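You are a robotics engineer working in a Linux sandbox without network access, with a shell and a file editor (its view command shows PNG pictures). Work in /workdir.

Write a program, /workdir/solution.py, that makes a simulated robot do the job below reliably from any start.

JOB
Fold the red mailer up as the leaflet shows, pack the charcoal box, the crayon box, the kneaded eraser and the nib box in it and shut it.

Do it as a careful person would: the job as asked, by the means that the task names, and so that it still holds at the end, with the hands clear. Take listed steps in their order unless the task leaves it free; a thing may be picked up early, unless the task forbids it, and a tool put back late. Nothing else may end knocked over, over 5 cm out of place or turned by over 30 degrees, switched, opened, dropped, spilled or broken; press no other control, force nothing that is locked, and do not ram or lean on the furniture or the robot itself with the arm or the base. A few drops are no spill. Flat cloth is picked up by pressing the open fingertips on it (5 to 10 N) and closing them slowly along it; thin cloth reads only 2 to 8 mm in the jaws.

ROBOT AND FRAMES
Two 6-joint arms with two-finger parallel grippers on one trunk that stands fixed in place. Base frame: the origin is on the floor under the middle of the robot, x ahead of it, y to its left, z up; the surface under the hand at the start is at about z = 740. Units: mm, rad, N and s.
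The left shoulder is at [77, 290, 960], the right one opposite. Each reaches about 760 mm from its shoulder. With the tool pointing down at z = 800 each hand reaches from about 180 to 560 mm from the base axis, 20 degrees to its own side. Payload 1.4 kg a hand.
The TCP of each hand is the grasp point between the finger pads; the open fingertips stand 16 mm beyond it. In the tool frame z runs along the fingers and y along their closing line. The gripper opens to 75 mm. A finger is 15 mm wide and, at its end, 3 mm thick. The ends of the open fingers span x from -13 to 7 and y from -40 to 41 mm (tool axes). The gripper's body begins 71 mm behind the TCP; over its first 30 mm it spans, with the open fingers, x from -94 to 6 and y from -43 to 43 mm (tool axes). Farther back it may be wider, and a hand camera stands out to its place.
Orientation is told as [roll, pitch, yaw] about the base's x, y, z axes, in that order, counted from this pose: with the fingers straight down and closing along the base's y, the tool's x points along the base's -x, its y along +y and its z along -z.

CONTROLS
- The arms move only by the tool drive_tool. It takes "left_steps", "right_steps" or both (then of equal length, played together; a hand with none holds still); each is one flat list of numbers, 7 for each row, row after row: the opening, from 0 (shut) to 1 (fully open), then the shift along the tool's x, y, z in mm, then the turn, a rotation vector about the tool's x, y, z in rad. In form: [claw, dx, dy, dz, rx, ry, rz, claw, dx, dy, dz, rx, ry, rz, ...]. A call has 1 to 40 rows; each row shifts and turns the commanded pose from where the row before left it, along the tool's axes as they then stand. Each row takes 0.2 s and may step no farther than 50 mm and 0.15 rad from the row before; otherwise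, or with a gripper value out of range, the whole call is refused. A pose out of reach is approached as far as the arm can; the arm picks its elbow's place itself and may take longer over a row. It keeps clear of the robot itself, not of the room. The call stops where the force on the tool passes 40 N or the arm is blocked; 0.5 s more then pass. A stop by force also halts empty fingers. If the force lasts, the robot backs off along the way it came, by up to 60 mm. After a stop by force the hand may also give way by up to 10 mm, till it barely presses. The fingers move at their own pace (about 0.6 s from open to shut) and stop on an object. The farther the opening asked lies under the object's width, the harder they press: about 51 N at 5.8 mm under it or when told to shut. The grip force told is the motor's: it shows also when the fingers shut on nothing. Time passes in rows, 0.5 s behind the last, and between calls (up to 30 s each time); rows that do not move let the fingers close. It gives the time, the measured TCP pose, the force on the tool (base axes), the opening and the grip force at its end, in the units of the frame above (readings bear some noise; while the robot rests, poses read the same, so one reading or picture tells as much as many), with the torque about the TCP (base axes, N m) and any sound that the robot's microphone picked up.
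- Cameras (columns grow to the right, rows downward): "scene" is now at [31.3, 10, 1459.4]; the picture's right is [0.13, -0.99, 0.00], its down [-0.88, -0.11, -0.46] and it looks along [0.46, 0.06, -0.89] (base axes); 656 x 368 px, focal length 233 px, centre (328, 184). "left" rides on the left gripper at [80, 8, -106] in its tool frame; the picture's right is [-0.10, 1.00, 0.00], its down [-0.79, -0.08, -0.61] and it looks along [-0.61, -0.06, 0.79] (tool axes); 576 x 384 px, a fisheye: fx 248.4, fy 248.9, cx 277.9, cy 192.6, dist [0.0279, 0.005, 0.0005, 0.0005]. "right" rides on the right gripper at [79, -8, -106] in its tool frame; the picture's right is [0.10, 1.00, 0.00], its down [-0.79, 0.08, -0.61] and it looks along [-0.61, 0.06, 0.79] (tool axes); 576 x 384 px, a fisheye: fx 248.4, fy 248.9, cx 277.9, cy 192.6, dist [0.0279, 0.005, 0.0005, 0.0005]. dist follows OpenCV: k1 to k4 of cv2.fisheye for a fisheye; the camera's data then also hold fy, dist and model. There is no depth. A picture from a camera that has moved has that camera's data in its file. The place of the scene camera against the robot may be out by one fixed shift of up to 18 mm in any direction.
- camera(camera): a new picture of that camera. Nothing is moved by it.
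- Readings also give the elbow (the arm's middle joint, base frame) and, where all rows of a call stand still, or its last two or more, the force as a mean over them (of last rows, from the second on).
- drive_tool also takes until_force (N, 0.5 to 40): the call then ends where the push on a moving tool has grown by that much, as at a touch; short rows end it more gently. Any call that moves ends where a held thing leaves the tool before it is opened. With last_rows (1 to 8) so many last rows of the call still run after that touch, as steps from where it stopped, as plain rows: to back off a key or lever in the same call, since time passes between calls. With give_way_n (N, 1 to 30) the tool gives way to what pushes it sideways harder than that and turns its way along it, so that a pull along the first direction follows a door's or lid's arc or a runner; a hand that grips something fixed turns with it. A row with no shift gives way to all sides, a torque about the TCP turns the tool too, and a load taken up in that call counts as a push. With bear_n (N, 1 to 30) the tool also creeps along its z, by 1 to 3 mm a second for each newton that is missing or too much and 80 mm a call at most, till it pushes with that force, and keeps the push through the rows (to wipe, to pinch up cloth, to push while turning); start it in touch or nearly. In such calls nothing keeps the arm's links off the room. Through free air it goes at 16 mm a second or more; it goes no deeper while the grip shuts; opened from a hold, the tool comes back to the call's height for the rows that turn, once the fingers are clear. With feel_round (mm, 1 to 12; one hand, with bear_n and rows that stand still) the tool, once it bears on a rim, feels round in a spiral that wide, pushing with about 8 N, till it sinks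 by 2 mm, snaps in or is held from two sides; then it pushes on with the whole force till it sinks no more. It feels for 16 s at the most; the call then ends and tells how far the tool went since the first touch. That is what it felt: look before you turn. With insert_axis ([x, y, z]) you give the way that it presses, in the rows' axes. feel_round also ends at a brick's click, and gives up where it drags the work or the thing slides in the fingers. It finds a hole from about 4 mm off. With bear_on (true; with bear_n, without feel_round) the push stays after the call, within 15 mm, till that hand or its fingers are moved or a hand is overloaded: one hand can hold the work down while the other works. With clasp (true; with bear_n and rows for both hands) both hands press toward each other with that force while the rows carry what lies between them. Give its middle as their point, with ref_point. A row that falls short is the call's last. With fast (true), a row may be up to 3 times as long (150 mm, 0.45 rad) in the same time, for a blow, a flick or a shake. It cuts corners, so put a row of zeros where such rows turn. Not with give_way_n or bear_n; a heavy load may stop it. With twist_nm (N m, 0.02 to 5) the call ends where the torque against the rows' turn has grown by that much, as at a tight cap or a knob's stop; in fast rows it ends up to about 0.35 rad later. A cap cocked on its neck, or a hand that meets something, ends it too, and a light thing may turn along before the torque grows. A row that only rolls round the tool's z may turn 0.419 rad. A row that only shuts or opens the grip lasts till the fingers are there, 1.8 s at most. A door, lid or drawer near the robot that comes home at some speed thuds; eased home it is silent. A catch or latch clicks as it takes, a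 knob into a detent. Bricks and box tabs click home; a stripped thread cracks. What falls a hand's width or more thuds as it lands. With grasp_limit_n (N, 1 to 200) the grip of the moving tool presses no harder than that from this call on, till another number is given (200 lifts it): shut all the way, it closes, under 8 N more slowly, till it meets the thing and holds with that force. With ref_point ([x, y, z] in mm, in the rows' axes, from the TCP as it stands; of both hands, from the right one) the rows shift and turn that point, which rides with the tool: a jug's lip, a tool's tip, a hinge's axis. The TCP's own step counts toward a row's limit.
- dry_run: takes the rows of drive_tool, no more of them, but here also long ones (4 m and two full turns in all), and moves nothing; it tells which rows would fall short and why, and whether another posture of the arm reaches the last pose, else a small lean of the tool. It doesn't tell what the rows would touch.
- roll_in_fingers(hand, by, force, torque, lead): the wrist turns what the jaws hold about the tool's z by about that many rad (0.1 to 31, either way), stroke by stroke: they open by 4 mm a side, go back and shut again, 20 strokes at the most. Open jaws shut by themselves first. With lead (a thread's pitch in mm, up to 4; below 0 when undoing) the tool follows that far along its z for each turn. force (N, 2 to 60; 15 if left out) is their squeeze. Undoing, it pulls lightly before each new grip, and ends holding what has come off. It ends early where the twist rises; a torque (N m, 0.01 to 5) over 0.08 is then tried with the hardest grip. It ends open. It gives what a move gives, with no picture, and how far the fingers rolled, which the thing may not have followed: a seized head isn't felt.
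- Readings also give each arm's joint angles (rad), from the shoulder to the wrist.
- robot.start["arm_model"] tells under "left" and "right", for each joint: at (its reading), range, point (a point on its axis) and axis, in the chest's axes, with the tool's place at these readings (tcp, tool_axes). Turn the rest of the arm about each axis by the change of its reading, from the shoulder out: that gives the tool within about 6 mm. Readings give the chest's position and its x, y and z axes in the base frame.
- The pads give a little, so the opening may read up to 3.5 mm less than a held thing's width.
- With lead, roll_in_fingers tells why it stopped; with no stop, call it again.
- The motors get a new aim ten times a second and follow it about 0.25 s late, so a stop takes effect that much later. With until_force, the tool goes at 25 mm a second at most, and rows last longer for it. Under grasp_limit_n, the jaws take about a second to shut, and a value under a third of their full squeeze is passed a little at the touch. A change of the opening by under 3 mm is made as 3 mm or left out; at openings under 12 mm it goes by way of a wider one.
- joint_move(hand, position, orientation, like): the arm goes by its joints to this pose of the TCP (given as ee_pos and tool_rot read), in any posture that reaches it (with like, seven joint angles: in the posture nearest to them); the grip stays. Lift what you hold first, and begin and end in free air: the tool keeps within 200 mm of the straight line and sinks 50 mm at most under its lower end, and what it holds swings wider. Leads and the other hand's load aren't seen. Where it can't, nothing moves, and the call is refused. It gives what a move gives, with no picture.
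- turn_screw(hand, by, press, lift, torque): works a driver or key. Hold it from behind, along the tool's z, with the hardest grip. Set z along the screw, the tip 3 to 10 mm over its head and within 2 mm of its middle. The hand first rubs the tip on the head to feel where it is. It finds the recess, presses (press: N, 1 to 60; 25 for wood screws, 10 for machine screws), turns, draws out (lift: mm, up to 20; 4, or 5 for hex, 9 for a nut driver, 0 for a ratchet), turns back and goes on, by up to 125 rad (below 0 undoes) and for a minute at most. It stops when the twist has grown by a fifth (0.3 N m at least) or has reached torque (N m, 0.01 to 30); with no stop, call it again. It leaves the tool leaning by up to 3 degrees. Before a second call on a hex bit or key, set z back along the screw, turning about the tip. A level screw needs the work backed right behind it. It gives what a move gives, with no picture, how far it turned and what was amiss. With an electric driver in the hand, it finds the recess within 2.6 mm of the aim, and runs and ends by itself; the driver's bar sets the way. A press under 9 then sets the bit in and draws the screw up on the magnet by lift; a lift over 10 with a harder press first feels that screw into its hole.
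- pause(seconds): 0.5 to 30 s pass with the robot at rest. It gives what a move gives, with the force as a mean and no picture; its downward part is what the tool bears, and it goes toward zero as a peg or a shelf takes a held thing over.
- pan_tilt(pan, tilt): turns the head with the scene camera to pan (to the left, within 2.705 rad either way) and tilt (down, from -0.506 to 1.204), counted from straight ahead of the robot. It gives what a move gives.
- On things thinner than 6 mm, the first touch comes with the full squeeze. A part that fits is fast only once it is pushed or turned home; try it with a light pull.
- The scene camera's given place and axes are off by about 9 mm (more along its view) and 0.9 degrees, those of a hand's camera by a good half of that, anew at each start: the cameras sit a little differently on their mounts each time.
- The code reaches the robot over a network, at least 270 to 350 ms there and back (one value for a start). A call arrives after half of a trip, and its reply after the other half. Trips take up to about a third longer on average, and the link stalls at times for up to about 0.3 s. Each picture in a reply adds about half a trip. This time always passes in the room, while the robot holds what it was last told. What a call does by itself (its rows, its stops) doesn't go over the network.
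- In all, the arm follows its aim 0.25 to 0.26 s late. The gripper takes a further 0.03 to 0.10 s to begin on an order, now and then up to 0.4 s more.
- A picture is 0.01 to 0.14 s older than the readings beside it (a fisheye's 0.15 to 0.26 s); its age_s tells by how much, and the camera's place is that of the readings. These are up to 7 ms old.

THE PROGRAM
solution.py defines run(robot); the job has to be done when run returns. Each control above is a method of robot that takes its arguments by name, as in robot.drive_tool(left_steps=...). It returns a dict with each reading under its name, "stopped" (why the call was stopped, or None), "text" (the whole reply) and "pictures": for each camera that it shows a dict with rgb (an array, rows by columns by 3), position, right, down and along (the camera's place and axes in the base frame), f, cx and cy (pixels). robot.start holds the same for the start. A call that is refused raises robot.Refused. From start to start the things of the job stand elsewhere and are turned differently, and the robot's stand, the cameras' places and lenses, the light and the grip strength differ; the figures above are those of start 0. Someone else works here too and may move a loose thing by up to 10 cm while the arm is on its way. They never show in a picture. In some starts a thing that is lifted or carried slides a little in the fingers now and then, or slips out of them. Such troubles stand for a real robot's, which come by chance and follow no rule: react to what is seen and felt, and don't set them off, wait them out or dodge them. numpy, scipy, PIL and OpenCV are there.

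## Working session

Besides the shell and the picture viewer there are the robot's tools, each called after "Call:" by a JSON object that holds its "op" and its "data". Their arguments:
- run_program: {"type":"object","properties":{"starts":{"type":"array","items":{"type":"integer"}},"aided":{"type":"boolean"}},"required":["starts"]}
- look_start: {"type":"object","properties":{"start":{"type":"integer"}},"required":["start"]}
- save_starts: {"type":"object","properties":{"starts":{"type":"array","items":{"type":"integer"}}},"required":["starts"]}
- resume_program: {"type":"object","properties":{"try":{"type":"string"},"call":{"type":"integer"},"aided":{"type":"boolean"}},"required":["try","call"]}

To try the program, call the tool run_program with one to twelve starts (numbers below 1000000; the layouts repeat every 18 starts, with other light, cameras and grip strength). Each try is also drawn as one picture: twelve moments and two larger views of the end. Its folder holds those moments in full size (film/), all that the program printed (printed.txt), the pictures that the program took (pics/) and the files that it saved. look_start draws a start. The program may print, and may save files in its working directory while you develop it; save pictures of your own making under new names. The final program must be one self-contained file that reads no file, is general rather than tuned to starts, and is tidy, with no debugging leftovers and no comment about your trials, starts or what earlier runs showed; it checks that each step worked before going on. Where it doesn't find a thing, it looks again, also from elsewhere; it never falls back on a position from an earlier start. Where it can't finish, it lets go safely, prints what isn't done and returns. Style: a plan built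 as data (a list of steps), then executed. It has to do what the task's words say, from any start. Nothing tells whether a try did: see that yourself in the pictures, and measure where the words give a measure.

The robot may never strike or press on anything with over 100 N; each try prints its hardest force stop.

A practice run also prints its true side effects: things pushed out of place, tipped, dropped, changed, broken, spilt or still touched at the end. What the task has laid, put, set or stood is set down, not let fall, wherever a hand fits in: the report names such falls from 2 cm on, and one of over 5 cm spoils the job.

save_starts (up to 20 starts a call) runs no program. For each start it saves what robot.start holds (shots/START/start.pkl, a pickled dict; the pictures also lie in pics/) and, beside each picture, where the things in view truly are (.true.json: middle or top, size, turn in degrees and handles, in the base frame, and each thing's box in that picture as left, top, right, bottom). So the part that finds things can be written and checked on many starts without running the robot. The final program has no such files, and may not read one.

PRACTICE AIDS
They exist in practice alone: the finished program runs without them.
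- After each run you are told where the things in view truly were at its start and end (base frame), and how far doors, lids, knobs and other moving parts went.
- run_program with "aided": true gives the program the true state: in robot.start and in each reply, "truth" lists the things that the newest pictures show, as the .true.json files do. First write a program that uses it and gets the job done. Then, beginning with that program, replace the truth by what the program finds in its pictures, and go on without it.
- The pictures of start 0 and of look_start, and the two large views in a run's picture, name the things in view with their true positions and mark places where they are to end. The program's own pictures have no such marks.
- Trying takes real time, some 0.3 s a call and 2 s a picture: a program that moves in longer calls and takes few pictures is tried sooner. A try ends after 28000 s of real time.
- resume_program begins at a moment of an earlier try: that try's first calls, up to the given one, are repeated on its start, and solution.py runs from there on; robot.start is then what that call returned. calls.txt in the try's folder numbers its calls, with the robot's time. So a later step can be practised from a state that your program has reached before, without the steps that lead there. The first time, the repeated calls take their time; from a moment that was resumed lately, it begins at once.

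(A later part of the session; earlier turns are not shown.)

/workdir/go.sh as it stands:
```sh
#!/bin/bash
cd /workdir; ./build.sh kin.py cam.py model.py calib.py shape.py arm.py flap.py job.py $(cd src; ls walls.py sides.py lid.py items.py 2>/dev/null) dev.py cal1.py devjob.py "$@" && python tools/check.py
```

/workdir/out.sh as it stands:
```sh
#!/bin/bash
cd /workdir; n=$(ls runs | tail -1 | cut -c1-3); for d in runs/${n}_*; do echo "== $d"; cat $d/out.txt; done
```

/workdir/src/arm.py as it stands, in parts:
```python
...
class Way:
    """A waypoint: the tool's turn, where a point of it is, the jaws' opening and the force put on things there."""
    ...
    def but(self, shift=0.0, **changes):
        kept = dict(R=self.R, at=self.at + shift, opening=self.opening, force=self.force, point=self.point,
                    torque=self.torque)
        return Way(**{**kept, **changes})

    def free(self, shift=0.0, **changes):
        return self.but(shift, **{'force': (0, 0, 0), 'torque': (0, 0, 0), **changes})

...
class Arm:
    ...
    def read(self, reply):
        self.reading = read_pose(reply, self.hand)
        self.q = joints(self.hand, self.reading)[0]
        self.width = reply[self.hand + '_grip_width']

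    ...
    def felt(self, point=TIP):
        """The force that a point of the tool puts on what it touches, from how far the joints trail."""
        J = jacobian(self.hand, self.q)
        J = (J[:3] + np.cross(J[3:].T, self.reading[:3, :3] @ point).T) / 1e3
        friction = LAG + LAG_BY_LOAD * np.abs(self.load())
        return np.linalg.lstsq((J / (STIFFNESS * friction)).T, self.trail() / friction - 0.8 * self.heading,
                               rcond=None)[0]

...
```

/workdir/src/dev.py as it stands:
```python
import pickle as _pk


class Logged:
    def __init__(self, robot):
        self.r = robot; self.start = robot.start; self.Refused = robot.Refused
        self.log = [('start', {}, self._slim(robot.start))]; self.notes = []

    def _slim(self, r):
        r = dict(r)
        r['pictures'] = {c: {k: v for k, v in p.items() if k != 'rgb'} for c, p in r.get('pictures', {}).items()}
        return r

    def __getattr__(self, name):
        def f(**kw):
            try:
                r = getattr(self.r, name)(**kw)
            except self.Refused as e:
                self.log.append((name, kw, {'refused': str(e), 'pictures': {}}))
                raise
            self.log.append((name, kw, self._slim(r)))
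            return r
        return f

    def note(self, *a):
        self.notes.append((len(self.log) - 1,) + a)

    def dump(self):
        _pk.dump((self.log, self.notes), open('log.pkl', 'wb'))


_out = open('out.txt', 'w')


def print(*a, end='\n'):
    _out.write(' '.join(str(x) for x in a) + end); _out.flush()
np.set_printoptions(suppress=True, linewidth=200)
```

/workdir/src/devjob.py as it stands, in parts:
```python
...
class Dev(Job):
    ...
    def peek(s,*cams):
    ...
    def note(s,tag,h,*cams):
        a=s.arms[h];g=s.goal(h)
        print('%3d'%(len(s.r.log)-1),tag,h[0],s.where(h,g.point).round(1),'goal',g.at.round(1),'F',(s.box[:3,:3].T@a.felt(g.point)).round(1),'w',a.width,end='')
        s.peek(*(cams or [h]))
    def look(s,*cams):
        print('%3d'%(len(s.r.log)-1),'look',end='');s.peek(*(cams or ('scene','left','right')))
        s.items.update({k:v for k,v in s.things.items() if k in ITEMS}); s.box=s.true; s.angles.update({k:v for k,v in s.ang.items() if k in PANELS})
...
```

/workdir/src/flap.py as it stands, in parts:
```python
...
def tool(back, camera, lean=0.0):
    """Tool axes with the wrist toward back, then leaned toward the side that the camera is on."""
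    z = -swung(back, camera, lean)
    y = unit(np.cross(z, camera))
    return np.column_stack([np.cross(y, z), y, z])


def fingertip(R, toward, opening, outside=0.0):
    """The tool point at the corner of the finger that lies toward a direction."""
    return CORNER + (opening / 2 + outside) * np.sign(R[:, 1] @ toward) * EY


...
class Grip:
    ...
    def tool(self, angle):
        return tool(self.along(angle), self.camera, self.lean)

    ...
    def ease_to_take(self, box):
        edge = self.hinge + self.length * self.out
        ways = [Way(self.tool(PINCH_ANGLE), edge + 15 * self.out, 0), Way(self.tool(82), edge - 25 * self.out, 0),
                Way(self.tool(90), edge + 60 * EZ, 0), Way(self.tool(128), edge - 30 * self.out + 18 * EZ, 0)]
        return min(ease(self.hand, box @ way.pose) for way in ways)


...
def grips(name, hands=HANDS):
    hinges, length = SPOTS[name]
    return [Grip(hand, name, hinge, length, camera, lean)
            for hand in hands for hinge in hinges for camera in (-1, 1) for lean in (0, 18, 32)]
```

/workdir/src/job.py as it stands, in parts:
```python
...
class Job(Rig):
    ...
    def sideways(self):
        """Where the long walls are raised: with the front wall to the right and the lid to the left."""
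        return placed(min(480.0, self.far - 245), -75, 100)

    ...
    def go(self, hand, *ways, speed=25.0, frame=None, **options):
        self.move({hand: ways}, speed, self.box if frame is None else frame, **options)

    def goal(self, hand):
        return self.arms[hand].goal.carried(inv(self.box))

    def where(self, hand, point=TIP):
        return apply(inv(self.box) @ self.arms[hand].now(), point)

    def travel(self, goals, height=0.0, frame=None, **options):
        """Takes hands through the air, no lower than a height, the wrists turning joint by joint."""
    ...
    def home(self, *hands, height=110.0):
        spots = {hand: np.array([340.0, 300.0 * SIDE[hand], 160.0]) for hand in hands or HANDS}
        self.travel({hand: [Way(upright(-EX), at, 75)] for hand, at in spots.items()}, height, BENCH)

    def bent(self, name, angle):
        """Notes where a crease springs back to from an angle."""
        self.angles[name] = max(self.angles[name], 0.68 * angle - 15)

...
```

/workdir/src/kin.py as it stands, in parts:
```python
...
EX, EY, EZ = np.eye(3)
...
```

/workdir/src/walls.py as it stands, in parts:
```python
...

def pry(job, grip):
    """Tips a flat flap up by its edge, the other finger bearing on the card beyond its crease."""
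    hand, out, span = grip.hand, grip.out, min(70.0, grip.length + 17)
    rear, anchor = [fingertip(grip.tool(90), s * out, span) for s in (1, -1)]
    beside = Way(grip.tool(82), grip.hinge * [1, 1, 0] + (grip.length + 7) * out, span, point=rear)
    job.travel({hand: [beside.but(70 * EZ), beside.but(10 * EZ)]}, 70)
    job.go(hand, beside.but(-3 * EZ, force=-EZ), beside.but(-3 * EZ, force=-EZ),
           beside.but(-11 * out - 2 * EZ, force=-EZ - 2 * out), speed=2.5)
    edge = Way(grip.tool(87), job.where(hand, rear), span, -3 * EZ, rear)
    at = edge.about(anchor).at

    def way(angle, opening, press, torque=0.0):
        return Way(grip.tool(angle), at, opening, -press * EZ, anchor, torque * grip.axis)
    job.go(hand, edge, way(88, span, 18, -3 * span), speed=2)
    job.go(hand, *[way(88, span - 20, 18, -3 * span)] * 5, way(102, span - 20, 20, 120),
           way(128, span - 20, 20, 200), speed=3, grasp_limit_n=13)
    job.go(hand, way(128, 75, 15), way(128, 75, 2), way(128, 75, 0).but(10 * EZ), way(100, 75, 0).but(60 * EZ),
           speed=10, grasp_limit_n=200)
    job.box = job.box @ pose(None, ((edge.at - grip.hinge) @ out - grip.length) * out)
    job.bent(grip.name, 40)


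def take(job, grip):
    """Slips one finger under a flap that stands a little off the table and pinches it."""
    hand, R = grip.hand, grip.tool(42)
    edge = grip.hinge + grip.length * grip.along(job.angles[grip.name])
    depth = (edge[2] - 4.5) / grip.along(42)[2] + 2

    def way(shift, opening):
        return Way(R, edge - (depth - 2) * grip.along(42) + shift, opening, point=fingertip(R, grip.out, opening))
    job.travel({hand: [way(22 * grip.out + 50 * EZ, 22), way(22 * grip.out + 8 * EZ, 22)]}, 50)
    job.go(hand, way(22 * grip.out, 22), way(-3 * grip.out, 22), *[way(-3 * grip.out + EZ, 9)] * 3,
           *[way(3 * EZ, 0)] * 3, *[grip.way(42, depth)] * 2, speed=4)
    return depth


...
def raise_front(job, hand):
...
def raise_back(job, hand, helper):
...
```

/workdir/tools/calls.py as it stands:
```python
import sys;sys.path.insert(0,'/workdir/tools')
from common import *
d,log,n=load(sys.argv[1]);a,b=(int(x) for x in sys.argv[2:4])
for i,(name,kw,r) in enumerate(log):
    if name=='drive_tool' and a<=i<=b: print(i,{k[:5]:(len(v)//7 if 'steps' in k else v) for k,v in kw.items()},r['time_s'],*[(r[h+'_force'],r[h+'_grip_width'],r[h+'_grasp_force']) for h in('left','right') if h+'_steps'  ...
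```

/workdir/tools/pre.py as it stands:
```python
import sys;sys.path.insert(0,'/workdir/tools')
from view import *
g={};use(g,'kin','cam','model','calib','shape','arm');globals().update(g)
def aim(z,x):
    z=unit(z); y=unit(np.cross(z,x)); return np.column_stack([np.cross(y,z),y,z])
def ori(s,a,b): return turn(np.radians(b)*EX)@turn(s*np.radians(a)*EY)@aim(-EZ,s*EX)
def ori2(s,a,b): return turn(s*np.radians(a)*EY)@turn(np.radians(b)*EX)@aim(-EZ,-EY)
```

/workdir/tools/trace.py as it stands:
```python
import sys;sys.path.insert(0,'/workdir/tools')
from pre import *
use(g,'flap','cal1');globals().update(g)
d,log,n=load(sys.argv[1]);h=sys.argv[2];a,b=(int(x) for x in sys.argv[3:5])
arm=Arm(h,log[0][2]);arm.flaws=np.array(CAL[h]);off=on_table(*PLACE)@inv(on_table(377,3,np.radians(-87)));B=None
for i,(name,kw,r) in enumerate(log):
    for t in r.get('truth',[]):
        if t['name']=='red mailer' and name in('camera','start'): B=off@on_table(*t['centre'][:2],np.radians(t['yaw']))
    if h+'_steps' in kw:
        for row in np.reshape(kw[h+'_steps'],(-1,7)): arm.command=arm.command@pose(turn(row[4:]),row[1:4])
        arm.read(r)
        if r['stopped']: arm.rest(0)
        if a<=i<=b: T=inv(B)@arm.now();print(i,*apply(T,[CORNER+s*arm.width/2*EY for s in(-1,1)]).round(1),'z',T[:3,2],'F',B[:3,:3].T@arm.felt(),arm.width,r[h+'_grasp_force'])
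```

```bash
cd /workdir && sed -n 588,604p runs/022_start1/solution.py | cut -c1-220; head -8 runs/022_start1/out.txt | cut -c1-200; head -3 runs/021_start1/out.txt | cut -c1-200;head -3 runs/020_start1/out.txt | cut -c1-200; head -5 runs/019_start1/out.txt | cut -c1-200
```

```text
def lift1(x,f=14):
    hinge=np.array([22,-51.6,1.5])
    a=x.arms['right'];sg=np.sign(ori(1,30,0)[1,1]);tipA=lambda w:TIP+6*EX+sg*w/2*EY
    A=hinge+[20,8,1]
    Q=lambda b,w,F=0,dz=0,m=0:Way(ori(1,30,b),A+dz*EZ,w,-F*EZ,tipA(max(w,57)),m*EX)
    x.go(right=[Q(3,72,0,70),Q(3,72,0,10)]);x.go(3,right=[Q(3,72,0,-4),Q(3,72,22,m=200)])
    def rep2(t): print('rear',apply(inv(x.box)@a.now(),tipA(-a.width)).round(1),x.r.log[-1][2]['right_grasp_force'],end='');x.rep('right',t,'right')
    x.go(3,opt=dict(grasp_limit_n=f),right=[Q(3,40,22,m=200)]*4);rep2('shut')
    for b in (-15,-36):
        x.go(3,right=[Q(b,40,22,m=-160)]);rep2(b)
    x.go(4,right=[Q(-36,70,15),Q(-36,70,2),Q(-36,70,0,10),Q(0,70,0,60)]);rep2('off')
def front(x,X0=40):
    u=-EY;hinge=np.array([X0,-51.6,1.5]);L=52.1
    v=lambda an:u*np.cos(np.radians(an))+EZ*np.sin(np.radians(an))
    a=x.arms['right']
    lift1(x,12)
    x.go(right=[Way(ori(1,40,25),hinge+u*(L+12)+50*EZ+20*EX,0)])
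  3 hold l [-0.6 19.3  3. ] goal [ 0. 20.  2.] F [-0.1 -0.1 -6.6] w 0.0
  4 2 l [-1.2 19.   3. ] goal [ 0. 23.  2.] F [ 0.   2.5 -6.9] w 0.0  | box [ 0.  0. -0.] 0 {}
  6 3 l [-1.7 22.   3.2] goal [ 0. 23.  2.] F [ 0.4  3.2 -7.3] w 0.0  | box [-1.  3. -0.] 0 {}
  8 4 l [-3.8 30.7  3.1] goal [ 0. 23.  2.] F [ 1.   3.3 -7.9] w 0.0  | box [-1.  6. -0.] 0 {}
 10 5 l [-4.1 33.5  2.8] goal [ 0. 23.  2.] F [ 1.1  4.  -7.8] w 0.0  | box [-0. 10. -0.] 0 {}
rear [  45.5 -102.5    0.7] 12.9 15 shut r [ 46.  -46.5   2.7] goal [ 42.  -43.6   2.5] F [ -0.9   1.4 -24.5] w 55.1  | box [ 0.  0. -0.] 0 {}
rear [ 44.1 -99.5  20.8] 9.8 17 -15 r [ 44.7 -45.8   6.1] goal [ 42.  -43.6   2.5] F [ -0.4  -1.  -23.8] w 54.4  | box [ 0.  0. -0.] 0 {'front': 19.0}
rear [ 43.3 -92.   36.2] 8.9 19 -36 r [ 44.  -49.9   3.7] goal [ 42.  -43.6   2.5] F [  0.2  -0.5 -21.8] w 49.2  | box [ 0.  0. -0.] 0 {'front': 39.1}
rear [  46.  -113.4    1.7] 0.1  3 down r [ 47.4 -45.9   4.7] goal [ 42.  -45.6   2.5] F [ -1.2   1.7 -23.7] w 67.3  | box [ 0.  0. -0.] 0 {}
rear [  44.5 -103.8    3. ] 15.3  5 shut r [ 44.9 -47.8   5.4] goal [ 42.  -45.6   2.5] F [ -1.1   1.8 -23.8] w 55.1  | box [-0. -2. -0.] 0 {}
rear [  44.3 -102.8   12.3] 13.9  7 -7 r [ 44.7 -47.3   4.7] goal [ 42.  -45.6   2.5] F [ -0.8  -0.2 -22.1] w 55.1  | box [-0. -2. -0.] 0 {'front': 11.2}
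rear [  50.7 -118.7   -0.5] 0.1  3 down r [ 50.7 -50.9   1.8] goal [ 42.  -45.6   2.5] F [ -1.    1.4 -31.2] w 67.7  | box [ 0.  0. -0.] 0 {}
rear [  49.4 -104.9   -0.4] 11.4  5 shut r [ 49.4 -50.3   1.5] goal [ 42.  -45.6   2.5] F [ -0.9   1.3 -30.1] w 52.2  | box [-0. -1. -0.] 0 {}
rear [  48.  -104.7    8.8] 10.4  7 -7 r [ 48.1 -50.6   1.5] goal [ 42.  -45.6   2.5] F [ -0.3  -0.8 -27.6] w 52.2  | box [-0. -1. -0.] 0 {'front': 9.9}
  3 hold l [ 7.7 47.7  4. ] goal [10. 50.  2.] F [  0.6   0.2 -25.5] w 74.7
TEXT ['left hand out of reach, approached as far as the arm can: row 7 (row 7: the arm would meet the other arm; short by 9.0 mm and 0.035 rad)']
```

```bash
cd /workdir && cat > src/m5.py <<'E'
def test(job,grip,a,f,press,m,tilt,tops):
    hand,out=grip.hand,grip.out;span=min(75,grip.length+a+11);shut=grip.length+a
    print('--',grip.name,'lean',grip.lean,'a',a,'f',f,'press',press,'m',m,'tilt',tilt)
    anchor=fingertip(grip.tool(90),-out,shut);at=grip.hinge-a*out+EZ
    way=lambda an,w,F,tq=0:Way(grip.tool(an),at,w,-F*EZ,anchor,tq*grip.axis)
    def n(t):
        w=job.arms[hand].width;P=[job.where(hand,fingertip(grip.tool(90),s*out,w))-grip.hinge*[1,1,0] for s in(1,-1)]
        print(t,'rear %.1f z %.1f anchor %.1f z %.1f'%(P[0]@out-grip.length,P[0][2],-P[1]@out,P[1][2]),'w',w,job.r.log[-1][2][hand+'_grasp_force'],'Fz %.0f'%job.arms[hand].felt(anchor)[2],end='')
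        if not hasattr(job,'mock'): job.peek(hand)
    job.travel({hand:[way(tilt,span,0).but(30*EZ),way(tilt,span,0).but(10*EZ)]},30,grasp_limit_n=200)
    job.go(hand,way(tilt,span,0).but(-3*EZ),way(tilt,span,press,-m),speed=3)
    job.go(hand,*[way(tilt,38,press,-m)]*2,grasp_limit_n=f);n('shut')
    for t in tops: job.go(hand,way(90+t,38,press,160),speed=3);n(t)
    w=job.goal(hand).but(opening=70)
    job.go(hand,w,w.free(),w.free(25*EZ),speed=8,grasp_limit_n=200);job.look(hand)
def main(job):
    if hasattr(job,'mock'): job.box=job.sideways()
    job.look('scene')
    G=lambda name,h,lean:max((g for g in grips(name,[h]) if g.lean==lean),key=lambda g:g.ease_to_take(job.box))
    for name,h in (('front','right'),('tuck','left')):
        test(job,G(name,h,32),8,12,22,200,87,[12])
        test(job,G(name,h,32),8,12,22,350,86,[12])
        test(job,G(name,h,18),8,12,22,350,86,[12])
        test(job,G(name,h,32),14,10,24,350,86,[12,22,30,38])
        job.home(h)
E
./go.sh m5.py
```

```text
ok 48 calls 120 s
```

Call:
{"op": "resume_program", "data": {"try": "028_start1", "call": 46, "aided": true}}

```text
start 1: the program ran to its end; ended at 180 s after 28 calls; force stops 1, the hardest at 42 N; side effects: kit box is still touched; picture: runs/029_start1/film.png
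truly, at the start (base frame, mm): red mailer middle [377.0, 3.0, 741.0], turned -87.0 degrees; charcoal box middle [542.0, 316.0, 748.0], turned -117.0 degrees; red mailer inside top [381.0, 3.0, 743.0], turned -87.0 degrees; crayon box middle [357.0, -305.0, 748.0], turned -44.0 degrees; kneaded eraser middle [378.0, 283.0, 748.0], turned 107.0 degrees; nib box middle [585.0, -254.0, 748.0], turned 97.0 degrees; red mailer right front ear middle [306.0, -118.0, 741.0], turned to -0.0 degrees (shut 90.0, open 0.0); red mailer left front ear middle [295.0, 117.0, 741.0], turned to -0.0 degrees (shut 90.0, open 0.0); red mailer left wall top middle [370.0, 158.0, 741.0], turned to -0.0 degrees (shut 90.0, open 0.0); red mailer left inner wall middle [368.0, 187.0, 741.0], turned to 0.0 degrees (shut 90.0, open 0.0); red mailer left outer wall middle [371.0, 128.0, 741.0], turned to -0.0 degrees (shut 90.0, open 0.0); red mailer right outer wall middle [383.0, -122.0, 741.0], turned to -0.0 degrees (shut 90.0, open 0.0); red mailer right wall top middle [384.0, -152.0, 741.0], turned to -0.0 degrees (shut 90.0, open 0.0); red mailer right inner wall middle [386.0, -180.0, 741.0], turned to 0.0 degrees (shut 90.0, open 0.0); red mailer front wall middle [299.0, -1.0, 741.0], turned to 0.0 degrees (shut 90.0, open 0.0); red mailer left back ear middle [448.0, 124.0, 741.0], turned to 0.0 degrees (shut 90.0, open 0.0)
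truly, at the end (base frame, mm): red mailer middle [479.0, -126.0, 741.0], turned 6.0 degrees; charcoal box middle [542.0, 316.0, 748.0], turned -117.0 degrees; red mailer inside top [478.0, -122.0, 743.0], turned 6.0 degrees; crayon box middle [347.0, -384.0, 748.0], turned 0.0 degrees; kneaded eraser middle [375.0, 294.0, 748.0], turned 179.0 degrees; nib box middle [546.0, -372.0, 748.0], turned 30.0 degrees; red mailer front wall middle [486.0, -203.0, 743.0], turned to 3.6 degrees (shut 90.0, open 0.0); red mailer left front ear middle [369.0, -213.0, 743.0], turned to 0.0 degrees (shut 90.0, open 0.0); red mailer left outer wall middle [354.0, -138.0, 742.0], turned to 0.0 degrees (shut 90.0, open 0.0); red mailer left wall top middle [324.0, -141.0, 742.0], turned to 0.0 degrees (shut 90.0, open 0.0); red mailer left inner wall middle [296.0, -144.0, 742.0], turned to 0.0 degrees (shut 90.0, open 0.0); red mailer back wall middle [471.0, -48.0, 741.0], turned to -0.0 degrees (shut 90.0, open 0.0); red mailer left back ear middle [354.0, -61.0, 742.0], turned to 0.1 degrees (shut 90.0, open 0.0); red mailer right front ear middle [603.0, -190.0, 743.0], turned to 0.1 degrees (shut 90.0, open 0.0); red mailer right outer wall middle [603.0, -113.0, 742.0], turned to 0.1 degrees (shut 90.0, open 0.0); red mailer right wall top middle [633.0, -110.0, 742.0], turned to 0.0 degrees (shut 90.0, open 0.0)
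truly, parts that move: red mailer right front ear turns from 90 (shut) to 0 (open) degrees: -0 at the start, -0 to 0.1 on the way, 0.1 at the end; red mailer left front ear turns from 90 (shut) to 0 (open) degrees: -0 at the start, -0 to -0 on the way, 0 at the end; red mailer left wall top turns from 90 (shut) to 0 (open) degrees: -0 at the start, -0 to -0 on the way, 0 at the end; red mailer left inner wall turns from 90 (shut) to 0 (open) degrees: 0 at the start, 0 to 0 on the way, 0 at the end; red mailer left outer wall turns from 90 (shut) to 0 (open) degrees: -0 at the start, -0 to -0 on the way, 0 at the end; red mailer right outer wall turns from 90 (shut) to 0 (open) degrees: -0 at the start, -0 to 0.1 on the way, 0.1 at the end; red mailer right wall top turns from 90 (shut) to 0 (open) degrees: -0 at the start, -0 to -0 on the way, 0 at the end; red mailer right inner wall turns from 90 (shut) to 0 (open) degrees: 0 at the start, 0 to 0.1 on the way, 0 at the end
```

```bash
cd /workdir && ./out.sh
```

```text
== runs/029_start1
  0 look  | box [127.  89.  92.] z 1.0 tilt 0 {}
-- front lean 32 a 8 f 12 press 22 m 200 tilt 87
shut rear 2.2 z 0.3 anchor 10.1 z 2.2 w 64.4 12.6 Fz -24  | box [ 1. -2.  0.] z 0.0 tilt 0 {}
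12 rear 1.3 z 16.8 anchor 8.9 z 3.7 w 63.6 9.4 Fz -24  | box [ 1. -2.  0.] z 0.0 tilt 0 {}
  8 look  | box [ 3. -1.  0.] z 1.0 tilt 0 {}
-- front lean 32 a 8 f 12 press 22 m 350 tilt 86
shut rear 5.0 z 0.4 anchor 3.1 z 2.5 w 60.3 8.2 Fz -25  | box [-0. -3.  0.] z 0.0 tilt 0 {}
12 rear 2.9 z 17.1 anchor 3.1 z 3.9 w 59.6 12.7 Fz -24  | box [-0. -3.  0.] z 0.0 tilt 0 {'front': 17.2}
 16 look  | box [ 2. -2.  0.] z 1.0 tilt 0 {'front': 2.0}
-- front lean 18 a 8 f 12 press 22 m 350 tilt 86
shut rear 3.9 z 0.1 anchor 0.5 z 2.4 w 56.6 9.8 Fz -23  | box [-0. -3.  1.] z 1.0 tilt 0 {}
12 rear 2.0 z 17.9 anchor 0.3 z 5.2 w 55.9 13.9 Fz -24  | box [-0. -3.  1.] z 0.0 tilt 0 {'front': 18.3}
 24 look  | box [-0. -2.  0.] z 1.0 tilt 0 {'front': 3.6}
-- front lean 32 a 14 f 10 press 24 m 350 tilt 86
TEXT ['stops so far: 1, the hardest at 42 N', 'stopped in row 1 (right hand): the force on the tool passed its limit at 42 N (the readings are from after the stop); the commanded pose is now the measured one']
n('shut')
    ~~~~~~^^^^^^^^^^^^^^^^^^^^^^^^^^^^^^^^^^^^^^^^^^^^^^^^^
  File "solution.py", line 630, in go
    self.move({hand: ways}, speed, self.box if frame is None else frame, **options)
    ~~~~~~~~~^^^^^^^^^^^^^^^^^^^^^^^^^^^^^^^^^^^^^^^^^^^^^^^^^^^^^^^^^^^^^^^^^^^^^^
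  File "solution.py", line 959, in move
    try: Job.move(s,*a,**k)
         ~~~~~~~~^^^^^^^^^^
  File "solution.py", line 510, in move
    raise Trouble('a move was cut short: %s' % (reply['stopped'] or 'out of reach'))
<run_path>.Trouble: a move was cut short: stopped in row 1 (right hand): the force on the tool passed its limit at 42 N (the readings are from after the stop); the commanded pose is now the measured one
```

```bash
cd /workdir && python - <<'E'
s=open('src/walls.py').read()
a=s.index("def pry");b=s.index("def take")
s=s[:a]+'''def pry(job, grip):
    """Tips a flat flap up by its edge, the other finger bearing on the card beyond its crease."""
    hand, span = grip.hand, grip.length + 21
    anchor = fingertip(grip.tool(90), -grip.out, grip.length + 10)

    def way(angle, opening, press=0.0, torque=0.0):
        return Way(grip.tool(angle), grip.hinge - 10 * grip.out + EZ, opening, -press * EZ, anchor, torque * grip.axis)
    job.travel({hand: [way(86.5, span).but(50 * EZ), way(86.5, span).but(10 * EZ)]}, 50)
    job.go(hand, way(86.5, span).but(-3 * EZ), way(86.5, span, 19, -280), speed=3)
    job.go(hand, *[way(86.5, 35, 19, -280)] * 2, grasp_limit_n=13)
    job.go(hand, way(102, 35, 19, 160), way(128, 35, 19, 160), speed=3)
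    job.note('pry', hand)
    if job.arms[hand].width > 40:
        job.bent(grip.name, 42)
    job.go(hand, way(128, 70, 15), way(128, 70, 2), way(128, 70).but(10 * EZ), way(100, 70).but(60 * EZ),
           speed=10, grasp_limit_n=200)


'''+s[b:]
open('src/walls.py','w').write(s)
E
cat > src/m5.py <<'E'
def main(job):
    if hasattr(job,'mock'): job.box=job.sideways()
    job.look('scene')
    for i in range(3): raise_front(job,'right');job.look('scene','right')
    for i in range(3): raise_back(job,'left','right');job.look('scene','left')
E
./go.sh m5.py
```

```text
19 raise_back:870/pry:803 ['left'] arms 15 m5 f+4 stand 58 cam low 28 f-2 room 0.31 far -255
20 raise_back:870/pry:807 ['left'] arms 15 m5 f+4 stand 99 upper low 17 f-2 room 0.30 far -251
24 raise_back:870/pry:803 ['left'] arms 15 m5 f+4 stand 58 cam low 28 f-2 room 0.31 far -255
25 raise_back:870/pry:807 ['left'] arms 15 m5 f+4 stand 99 upper low 17 f-2 room 0.30 far -251
29 raise_back:870/pry:803 ['left'] arms 15 m5 f+4 stand 58 cam low 28 f-2 room 0.31 far -255
30 raise_back:870/pry:807 ['left'] arms 15 m5 f+4 stand 99 upper low 17 f-2 room 0.30 far -251
ok 30 calls 90 s
```

Call:
{"op": "resume_program", "data": {"try": "028_start1", "call": 46, "aided": true}}

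```text
start 1: the program ran to its end; ended at 242 s after 49 calls; force stops 0; side effects: none; picture: runs/030_start1/film.png
truly, at the start (base frame, mm): red mailer middle [377.0, 3.0, 741.0], turned -87.0 degrees; charcoal box middle [542.0, 316.0, 748.0], turned -117.0 degrees; red mailer inside top [381.0, 3.0, 743.0], turned -87.0 degrees; crayon box middle [357.0, -305.0, 748.0], turned -44.0 degrees; kneaded eraser middle [378.0, 283.0, 748.0], turned 107.0 degrees; nib box middle [585.0, -254.0, 748.0], turned 97.0 degrees; red mailer right front ear middle [306.0, -118.0, 741.0], turned to -0.0 degrees (shut 90.0, open 0.0); red mailer left front ear middle [295.0, 117.0, 741.0], turned to -0.0 degrees (shut 90.0, open 0.0); red mailer left wall top middle [370.0, 158.0, 741.0], turned to -0.0 degrees (shut 90.0, open 0.0); red mailer left inner wall middle [368.0, 187.0, 741.0], turned to 0.0 degrees (shut 90.0, open 0.0); red mailer left outer wall middle [371.0, 128.0, 741.0], turned to -0.0 degrees (shut 90.0, open 0.0); red mailer right outer wall middle [383.0, -122.0, 741.0], turned to -0.0 degrees (shut 90.0, open 0.0); red mailer right wall top middle [384.0, -152.0, 741.0], turned to -0.0 degrees (shut 90.0, open 0.0); red mailer right inner wall middle [386.0, -180.0, 741.0], turned to 0.0 degrees (shut 90.0, open 0.0); red mailer front wall middle [299.0, -1.0, 741.0], turned to 0.0 degrees (shut 90.0, open 0.0); red mailer left back ear middle [448.0, 124.0, 741.0], turned to 0.0 degrees (shut 90.0, open 0.0)
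truly, at the end (base frame, mm): red mailer middle [475.0, -117.0, 742.0], turned 4.0 degrees; charcoal box middle [542.0, 316.0, 748.0], turned -117.0 degrees; red mailer inside top [474.0, -113.0, 743.0], turned 4.0 degrees; crayon box middle [347.0, -384.0, 748.0], turned 0.0 degrees; kneaded eraser middle [375.0, 294.0, 748.0], turned 179.0 degrees; nib box middle [546.0, -372.0, 748.0], turned 30.0 degrees; red mailer front wall middle [481.0, -193.0, 750.0], turned to 19.1 degrees (shut 90.0, open 0.0); red mailer tuck flap middle [457.0, 109.0, 742.0], turned to 0.9 degrees (shut 90.0, open 0.0); red mailer left front ear middle [364.0, -201.0, 750.0], turned to 0.0 degrees (shut 90.0, open 0.0); red mailer lid middle [462.0, 37.0, 742.0], turned to -0.0 degrees (shut 90.0, open 0.0); red mailer left lid wing middle [357.0, 29.0, 742.0], turned to 0.1 degrees (shut 90.0, open 0.0); red mailer left outer wall middle [350.0, -127.0, 742.0], turned to 0.0 degrees (shut 90.0, open 0.0); red mailer left wall top middle [320.0, -129.0, 742.0], turned to 0.0 degrees (shut 90.0, open 0.0); red mailer back wall middle [468.0, -39.0, 742.0], turned to -0.0 degrees (shut 90.0, open 0.0); red mailer left inner wall middle [291.0, -132.0, 742.0], turned to 0.0 degrees (shut 90.0, open 0.0); red mailer right front ear middle [597.0, -183.0, 750.0], turned to 0.1 degrees (shut 90.0, open 0.0)
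truly, parts that move: red mailer right front ear turns from 90 (shut) to 0 (open) degrees: -0 at the start, -0 to 0.1 on the way, 0.1 at the end; red mailer left front ear turns from 90 (shut) to 0 (open) degrees: -0 at the start, -0 to -0 on the way, 0 at the end; red mailer left wall top turns from 90 (shut) to 0 (open) degrees: -0 at the start, -0 to -0 on the way, 0 at the end; red mailer left inner wall turns from 90 (shut) to 0 (open) degrees: 0 at the start, 0 to 0 on the way, 0 at the end; red mailer left outer wall turns from 90 (shut) to 0 (open) degrees: -0 at the start, -0 to 0.1 on the way, 0 at the end; red mailer right outer wall turns from 90 (shut) to 0 (open) degrees: -0 at the start, -0 to 0.1 on the way, 0.1 at the end; red mailer right wall top turns from 90 (shut) to 0 (open) degrees: -0 at the start, -0 to -0 on the way, -0 at the end; red mailer right inner wall turns from 90 (shut) to 0 (open) degrees: 0 at the start, 0 to 0 on the way, 0 at the end
```

```bash
cd /workdir && ./out.sh
```

```text
== runs/030_start1
  0 look  | box [127.  89.  92.] z 1.0 tilt 0 {}
  5 pry r [-45.2 -31.8  -2.2] goal [-40.  -41.6   2.5] F [  0.5  -2.1 -19.2] w 35.1  | box [ 1. -3.  0.] z 0.0 tilt 0 {}
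  7 look  | box [ 1. -3.  0.] z 0.0 tilt 0 {}
 13 pry r [-45.3 -34.4  -2.6] goal [-40.  -41.6   2.5] F [  0.1  -1.6 -18.3] w 34.8  | box [ 1. -3.  0.] z 0.0 tilt 0 {'front': 5.1}
 15 look  | box [ 1. -3.  0.] z 1.0 tilt 0 {}
 21 pry r [-45.1 -50.7   2.1] goal [-40.  -41.6   2.5] F [ -0.9   0.1 -17.8] w 48.8  | box [-0. -2.  0.] z 0.0 tilt 0 {'front': 46.7}
 23 look  | box [1. 3. 0.] z 1.0 tilt 0 {'front': 19.1}
 29 pry l [-46.1 184.7  -1.7] goal [-35.  193.8   2.5] F [  1.1   2.2 -19.2] w 34.8  | box [-1.  3. -1.] z 1.0 tilt 0 {}
 31 look  | box [-1.  2. -1.] z 1.0 tilt 0 {}
 37 pry l [-42.3 192.5  -1.6] goal [-35.  193.8   2.5] F [ -0.    1.2 -18.3] w 36.6  | box [ 0.  3. -0.] z 1.0 tilt 0 {}
 39 look  | box [ 0.  2. -0.] z 1.0 tilt 0 {}
 45 pry l [-42.9 190.   -2.3] goal [-35.  193.8   2.5] F [  0.1   1.7 -18.4] w 34.0  | box [-1.  2. -0.] z 1.0 tilt 0 {}
 47 look  | box [ 0.  1. -0.] z 1.0 tilt 0 {}
```

```bash
cd /workdir && python tools/trace.py last right 0 22 | grep -v " 0.[01]$" ;python tools/trace.py last left 23 47;  python tools/calls.py last 3 5; python tools/mont.py 29 3 0.9 0:7 right
```

```text
4 [ -44.8 -105.4    2.8] [-44.9 -40.7   5. ] z [ 0.53  0.03 -0.85] F [  1.3   -1.12 -22.06] 64.8 10.6
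12 [ -46.  -107.7    0.7] [-45.4 -44.9   2.9] z [ 0.52  0.03 -0.85] F [  1.16  -0.98 -21.76] 62.9 8.5
19 [ -46.4 -110.6    0.5] [-46.3 -38.1   3.3] z [ 0.52  0.03 -0.85] F [  1.41  -1.15 -22.05] 72.5 0.2
20 [ -46.1 -107.3    0.2] [-45.4 -47.8   2.4] z [ 0.52  0.03 -0.85] F [  1.11  -0.95 -21.42] 59.6 9.2
21 [-45.9 -93.   38. ] [-45.2 -55.8   6.4] z [ 0.52 -0.56 -0.65] F [ -1.41  -0.4  -15.52] 48.8 15.4
26 [-40.9 181.6  17. ] [-40.6 248.4  11.9] z [ 0.52 -0.07 -0.85] F [ 3.52 -0.67 -6.53] 67.0 0.1
27 [-44.1 185.1   5. ] [-42.2 251.6   1.9] z [ 0.53 -0.05 -0.85] F [  1.35   0.99 -21.85] 66.6 0.0
28 [-43.2 189.6   5.2] [-42.  249.2   2.5] z [ 0.53 -0.05 -0.85] F [  1.41   0.89 -22.08] 59.6 7.9
29 [-45.8 193.    4.4] [-44.9 221.   25.1] z [ 0.52  0.5  -0.7 ] F [  1.17   3.42 -17.07] 34.8 0.0
31 [-41.  180.   65.2] [-42.2 248.9  76.8] z [ 0.52  0.15 -0.84] F [ 2.26  0.16 -3.65] 69.9 0.1
34 [-40.9 186.2  16.8] [-40.6 253.1  12.2] z [ 0.52 -0.06 -0.85] F [ 3.7  -1.15 -7.84] 67.0 0.1
35 [-41.1 186.1   4. ] [-39.3 252.2   0.3] z [ 0.53 -0.06 -0.85] F [  0.97   1.08 -21.22] 66.2 0.0
36 [-39.6 197.8   4.9] [-38.9 248.8   2.3] z [ 0.53 -0.05 -0.85] F [  0.9    0.78 -21.67] 51.1 9.0
37 [-42.2 200.    4.3] [-41.5 228.8  26.8] z [ 0.53  0.52 -0.68] F [ -0.2    2.12 -16.19] 36.6 0.0
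39 [-39.3 181.   64.4] [-39.1 250.3  75.9] z [ 0.53  0.14 -0.84] F [ 1.59  0.3  -2.34] 70.3 0.0
42 [-40.7 186.4  16.1] [-40.3 252.5  11.4] z [ 0.52 -0.06 -0.85] F [ 3.3  -0.92 -7.09] 66.2 0.1
43 [-41.5 184.5   5.5] [-39.3 250.5   1.4] z [ 0.53 -0.07 -0.85] F [  1.03   1.22 -21.34] 66.2 0.1
44 [-39.7 196.8   5.1] [-38.9 248.1   2.5] z [ 0.53 -0.05 -0.84] F [  0.91   0.81 -21.86] 51.4 8.8
45 [-42.8 198.6   4.2] [-42.3 225.5  25. ] z [ 0.53  0.51 -0.68] F [ -0.06   2.72 -16.37] 34.0 0.1
47 [-40.  182.2  64.2] [-39.5 251.2  75.6] z [ 0.53  0.13 -0.84] F [ 1.61  0.41 -2.17] 69.9 0.1
3 {'right': 11} 120.8 ([-2.6, -0.2, 25.0], 72.9, 0.1)
4 {'right': 3, 'grasp': 13} 127.0 ([-2.8, -1.1, 24.6], 64.8, 10.6)
5 {'right': 14} 130.7 ([-2.1, 1.3, 20.1], 35.1, 0.1)
7
```

View /workdir/pics/t.png

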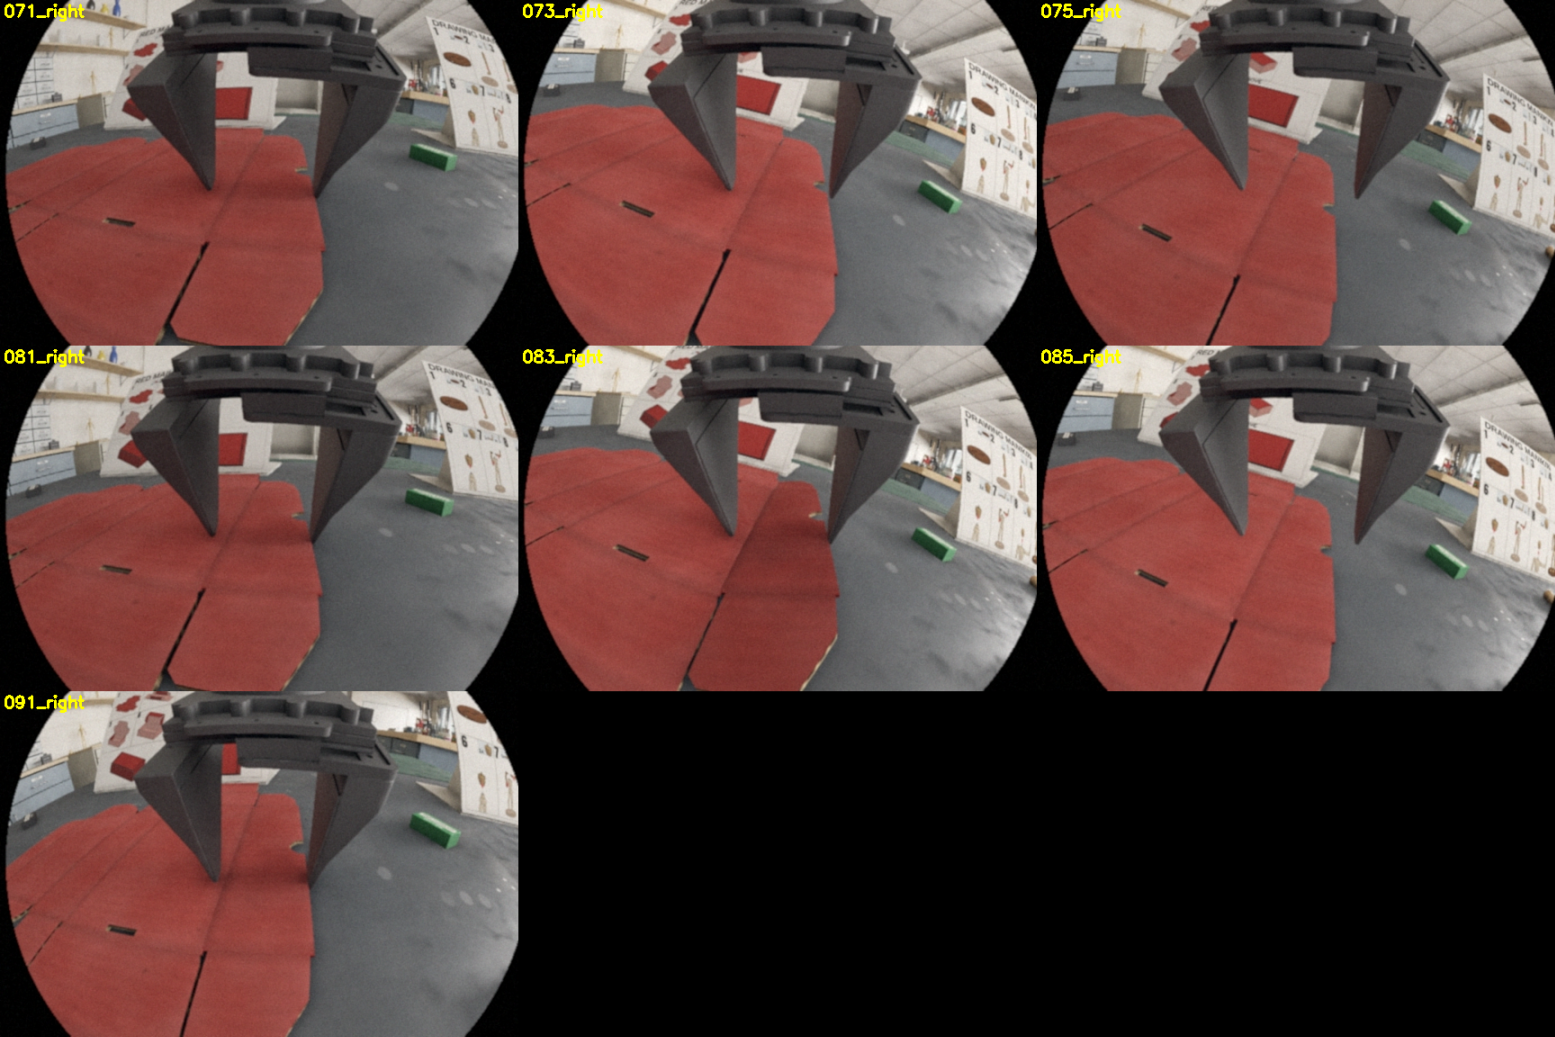

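```bash
cd /workdir && python - <<'E'
s=open('src/walls.py').read()
a=s.index("def pry");b=s.index("def take")
s=s[:a]+'''def pry(job, grip):
    """Tips a flat flap up by its edge while the other finger, bearing on the card, is drawn toward the crease."""
    def way(angle, beyond, press=0.0, torque=0.0, push=0.0):
        opening = grip.length + beyond
        return Way(grip.tool(angle), grip.hinge - min(beyond, 14) * grip.out + EZ, opening - 1,
                   -press * EZ - push * grip.out, fingertip(grip.tool(90), -grip.out, opening), torque * grip.axis)
    hand, wide = grip.hand, way(86.5, 24)
    job.travel({hand: [wide.but(50 * EZ), wide.but(10 * EZ)]}, 50)
    job.go(hand, wide.but(-3 * EZ), way(86.5, 24, 20, -280), *[way(86.5, 14, 20, -280, 3)] * 3, speed=3)
    job.note('caught', hand)
    job.go(hand, *[way(angle, beyond, 21, torque, 3) for angle, beyond, torque in
                   ((87, 10.5, -150), (96, 10.5, 160), (106, 7, 160), (117, 3.5, 160), (127, 0, 160))], speed=3)
    job.note('pry', hand)
    job.bent(grip.name, 42)
    last = job.goal(hand).but(opening=70)
    job.go(hand, last, last.free(), last.free(10 * EZ), last.free(60 * EZ, R=grip.tool(100)), speed=10)


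'''+s[b:]
open('src/walls.py','w').write(s)
E
cat > src/m5.py <<'E'
def main(job):
    if hasattr(job,'mock'): job.box=job.sideways()
    job.look('scene')
    for i in range(3): raise_front(job,'right');job.look('scene','right')
    job.home('right')
    for i in range(3): raise_back(job,'left','right');job.look('scene','left')
E
./go.sh m5.py
```

```text
ok 31 calls 110 s
```

Call:
{"op": "resume_program", "data": {"try": "028_start1", "call": 46, "aided": true}}

```text
start 1: the program ran to its end; ended at 224 s after 50 calls; force stops 0; side effects: none; picture: runs/031_start1/film.png
truly, at the start (base frame, mm): red mailer middle [377.0, 3.0, 741.0], turned -87.0 degrees; charcoal box middle [542.0, 316.0, 748.0], turned -117.0 degrees; red mailer inside top [381.0, 3.0, 743.0], turned -87.0 degrees; crayon box middle [357.0, -305.0, 748.0], turned -44.0 degrees; kneaded eraser middle [378.0, 283.0, 748.0], turned 107.0 degrees; nib box middle [585.0, -254.0, 748.0], turned 97.0 degrees; red mailer right front ear middle [306.0, -118.0, 741.0], turned to -0.0 degrees (shut 90.0, open 0.0); red mailer left front ear middle [295.0, 117.0, 741.0], turned to -0.0 degrees (shut 90.0, open 0.0); red mailer left wall top middle [370.0, 158.0, 741.0], turned to -0.0 degrees (shut 90.0, open 0.0); red mailer left inner wall middle [368.0, 187.0, 741.0], turned to 0.0 degrees (shut 90.0, open 0.0); red mailer left outer wall middle [371.0, 128.0, 741.0], turned to -0.0 degrees (shut 90.0, open 0.0); red mailer right outer wall middle [383.0, -122.0, 741.0], turned to -0.0 degrees (shut 90.0, open 0.0); red mailer right wall top middle [384.0, -152.0, 741.0], turned to -0.0 degrees (shut 90.0, open 0.0); red mailer right inner wall middle [386.0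, -180.0, 741.0], turned to 0.0 degrees (shut 90.0, open 0.0); red mailer front wall middle [299.0, -1.0, 741.0], turned to 0.0 degrees (shut 90.0, open 0.0); red mailer left back ear middle [448.0, 124.0, 741.0], turned to 0.0 degrees (shut 90.0, open 0.0)
truly, at the end (base frame, mm): red mailer middle [475.0, -118.0, 742.0], turned 6.0 degrees; charcoal box middle [542.0, 316.0, 748.0], turned -117.0 degrees; red mailer inside top [475.0, -114.0, 743.0], turned 6.0 degrees; crayon box middle [347.0, -384.0, 748.0], turned 0.0 degrees; kneaded eraser middle [375.0, 294.0, 748.0], turned 179.0 degrees; nib box middle [546.0, -372.0, 748.0], turned 30.0 degrees; red mailer tuck flap middle [453.0, 108.0, 742.0], turned to 0.5 degrees (shut 90.0, open 0.0); red mailer lid middle [460.0, 36.0, 742.0], turned to 0.0 degrees (shut 90.0, open 0.0); red mailer left lid wing middle [354.0, 26.0, 742.0], turned to 0.1 degrees (shut 90.0, open 0.0); red mailer back wall middle [467.0, -40.0, 742.0], turned to -0.0 degrees (shut 90.0, open 0.0); red mailer right lid wing middle [565.0, 47.0, 742.0], turned to 0.0 degrees (shut 90.0, open 0.0); red mailer left back ear middle [351.0, -53.0, 742.0], turned to 0.1 degrees (shut 90.0, open 0.0); red mailer left front ear middle [366.0, -206.0, 744.0], turned to 0.1 degrees (shut 90.0, open 0.0); red mailer right back ear middle [584.0, -30.0, 742.0], turned to 0.0 degrees (shut 90.0, open 0.0); red mailer left wall top middle [321.0, -133.0, 742.0], turned to -0.0 degrees (shut 90.0, open 0.0); red mailer left inner wall middle [292.0, -136.0, 742.0], turned to -0.0 degrees (shut 90.0, open 0.0)
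truly, parts that move: red mailer right front ear turns from 90 (shut) to 0 (open) degrees: -0 at the start, -0 to 0.1 on the way, 0.1 at the end; red mailer left front ear turns from 90 (shut) to 0 (open) degrees: -0 at the start, -0 to 0.1 on the way, 0.1 at the end; red mailer left wall top turns from 90 (shut) to 0 (open) degrees: -0 at the start, -0 to -0 on the way, -0 at the end; red mailer left inner wall turns from 90 (shut) to 0 (open) degrees: 0 at the start, 0 to 0 on the way, -0 at the end; red mailer left outer wall turns from 90 (shut) to 0 (open) degrees: -0 at the start, -0 to 0.6 on the way, 0.1 at the end; red mailer right outer wall turns from 90 (shut) to 0 (open) degrees: -0 at the start, -0 to 0.1 on the way, 0.1 at the end; red mailer right wall top turns from 90 (shut) to 0 (open) degrees: -0 at the start, -0 to -0 on the way, -0 at the end; red mailer right inner wall turns from 90 (shut) to 0 (open) degrees: 0 at the start, 0 to 0 on the way, 0 at the end
```

```bash
cd /workdir && ./out.sh
```

```text
== runs/031_start1
  0 look  | box [127.  89.  92.] z 1.0 tilt 0 {}
  3 caught r [-45.8 -42.9   1.9] goal [-40.  -37.6   2.5] F [  1.    5.5 -22.5] w 65.5  | box [ 1. -2.  0.] z 0.0 tilt 0 {}
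  5 pry r [-45.  -44.5   5.8] goal [-40.  -51.6   2.5] F [  2.    0.1 -24.4] w 52.2  | box [ 1. -1.  0.] z 0.0 tilt 0 {}
  7 look  | box [ 1. -1.  0.] z 1.0 tilt 0 {}
 11 caught r [-44.1 -44.6   2. ] goal [-40.  -37.6   2.5] F [  1.1   5.6 -22.5] w 65.1  | box [-0. -3.  0.] z 0.0 tilt 0 {}
 13 pry r [-44.3 -48.1   4.9] goal [-40.  -51.6   2.5] F [  1.5   0.7 -23.4] w 48.5  | box [0. 0. 0.] z 1.0 tilt 0 {'front': 3.5}
 15 look  | box [0. 0. 0.] z 1.0 tilt 0 {}
 19 caught r [-44.2 -45.6   1.7] goal [-40.  -37.6   2.5] F [  1.    5.7 -22.6] w 65.9  | box [ 1. -3.  0.] z 0.0 tilt 0 {}
 21 pry r [-43.8 -48.4   4.7] goal [-40.  -51.6   2.5] F [  1.2   0.7 -23.3] w 49.2  | box [ 1. -1.  0.] z 0.0 tilt 0 {'front': 5.2}
 23 look  | box [ 1. -1.  0.] z 1.0 tilt 0 {}
 28 caught l [-42.3 190.4   4.5] goal [-35.  189.8   2.5] F [  1.3  -5.2 -23.6] w 59.9  | box [0. 2. 0.] z 1.0 tilt 0 {}
 30 pry l [-43.4 196.7   4.1] goal [-35.  203.8   2.5] F [  1.7  -0.8 -22.9] w 44.0  | box [0. 1. 0.] z 1.0 tilt 0 {}
 32 look  | box [0. 1. 0.] z 1.0 tilt 0 {}
 36 caught l [-41.3 192.7   4.7] goal [-35.  189.8   2.5] F [  1.7  -5.8 -24.3] w 58.1  | box [0. 3. 0.] z 1.0 tilt 0 {}
 38 pry l [-42.9 197.6   3.9] goal [-35.  203.8   2.5] F [  1.4  -0.8 -23. ] w 44.0  | box [0. 1. 0.] z 1.0 tilt 0 {}
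 40 look  | box [0. 1. 0.] z 1.0 tilt 0 {}
 44 caught l [-40.7 191.3   4.6] goal [-35.  189.8   2.5] F [  1.4  -5.6 -23.8] w 59.9  | box [0. 3. 0.] z 1.0 tilt 0 {}
 46 pry l [-42.1 197.7   3.8] goal [-35.  203.8   2.5] F [  1.4  -0.9 -22.6] w 44.0  | box [0. 1. 1.] z 1.0 tilt 0 {}
 48 look  | box [0. 1. 1.] z 1.0 tilt 0 {}
```

```bash
cd /workdir && cat > src/m5.py <<'E'
def test(job,grip,a,f,press,m,tilt,tops,push=0):
    hand,out=grip.hand,grip.out;span=min(75,grip.length+a+11);shut=grip.length+a
    print('--',grip.name,'lean',grip.lean,'a',a,'f',f,'press',press,'m',m,'tilt',tilt,'push',push)
    anchor=fingertip(grip.tool(90),-out,shut);at=grip.hinge-a*out+EZ
    way=lambda an,w,F,tq=0,p=0:Way(grip.tool(an),at,w,-F*EZ-p*out,anchor,tq*grip.axis)
    def n(t):
        w=job.arms[hand].width;P=[job.where(hand,fingertip(grip.tool(90),s*out,w))-grip.hinge*[1,1,0] for s in(1,-1)]
        print(t,'rear %.1f z %.1f anchor %.1f z %.1f dx %.1f'%(P[0]@out-grip.length,P[0][2],-P[1]@out,P[1][2],(P[0]-P[1])@grip.axis),'w',w,job.r.log[-1][2][hand+'_grasp_force'],'F',(job.box[:3,:3].T@job.arms[hand].felt(anchor)).round(),end='')
        if not hasattr(job,'mock'): job.peek(hand)
    job.travel({hand:[way(tilt,span,0).but(30*EZ),way(tilt,span,0).but(10*EZ)]},30,grasp_limit_n=200)
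    job.go(hand,way(tilt,span,0).but(-3*EZ),way(tilt,span,press,-m),speed=3)
    W=grip.length-3
    job.go(hand,*[way(tilt,W,press,-m,push)]*2,grasp_limit_n=f);n('shut')
    for t in tops:
        job.go(hand,way(90+t,W,press,min(160,t*12),push),speed=3);n(t)
        if job.ang.get(grip.name,99)<t*.5: break
    w=job.goal(hand).but(opening=70)
    job.go(hand,w,w.free(),w.free(25*EZ),speed=8,grasp_limit_n=200);job.look(hand)
def main(job):
    if hasattr(job,'mock'): job.box=job.sideways()
    job.look('scene')
    G=lambda name,h,lean:max((g for g in grips(name,[h]) if g.lean==lean),key=lambda g:g.ease_to_take(job.box))
    T=[2,6,10,14,19,25,32,38]
    job.home('right')
    for name,h in (('tuck','left'),('front','right')):
        for k in ((32,10,16,22,300,86.5,T,3),(0,10,16,22,300,86.5,T,3),(0,6,22,24,350,86,T,4)):
            if job.ang.get(name,0)<8: test(job,G(name,h,k[0]),*k[1:])
        job.home(h)
E
./go.sh m5.py
```

```text
21 test:995 ['left'] arms 99 upper upper stand 99 upper low 39 f-2 room 0.02 far -149
call 22 the left hand cannot reach [452.  81. 742.] {'left': array([0.51, 1.29, 0.68, 1.37, 1.79, 0.7 ]), 'right': array([-0.02,  0.25,  1.81,  1.15,  1.58,  0.01])} ['main:1007', 'test:995', 'go:630', 'move:955']
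```

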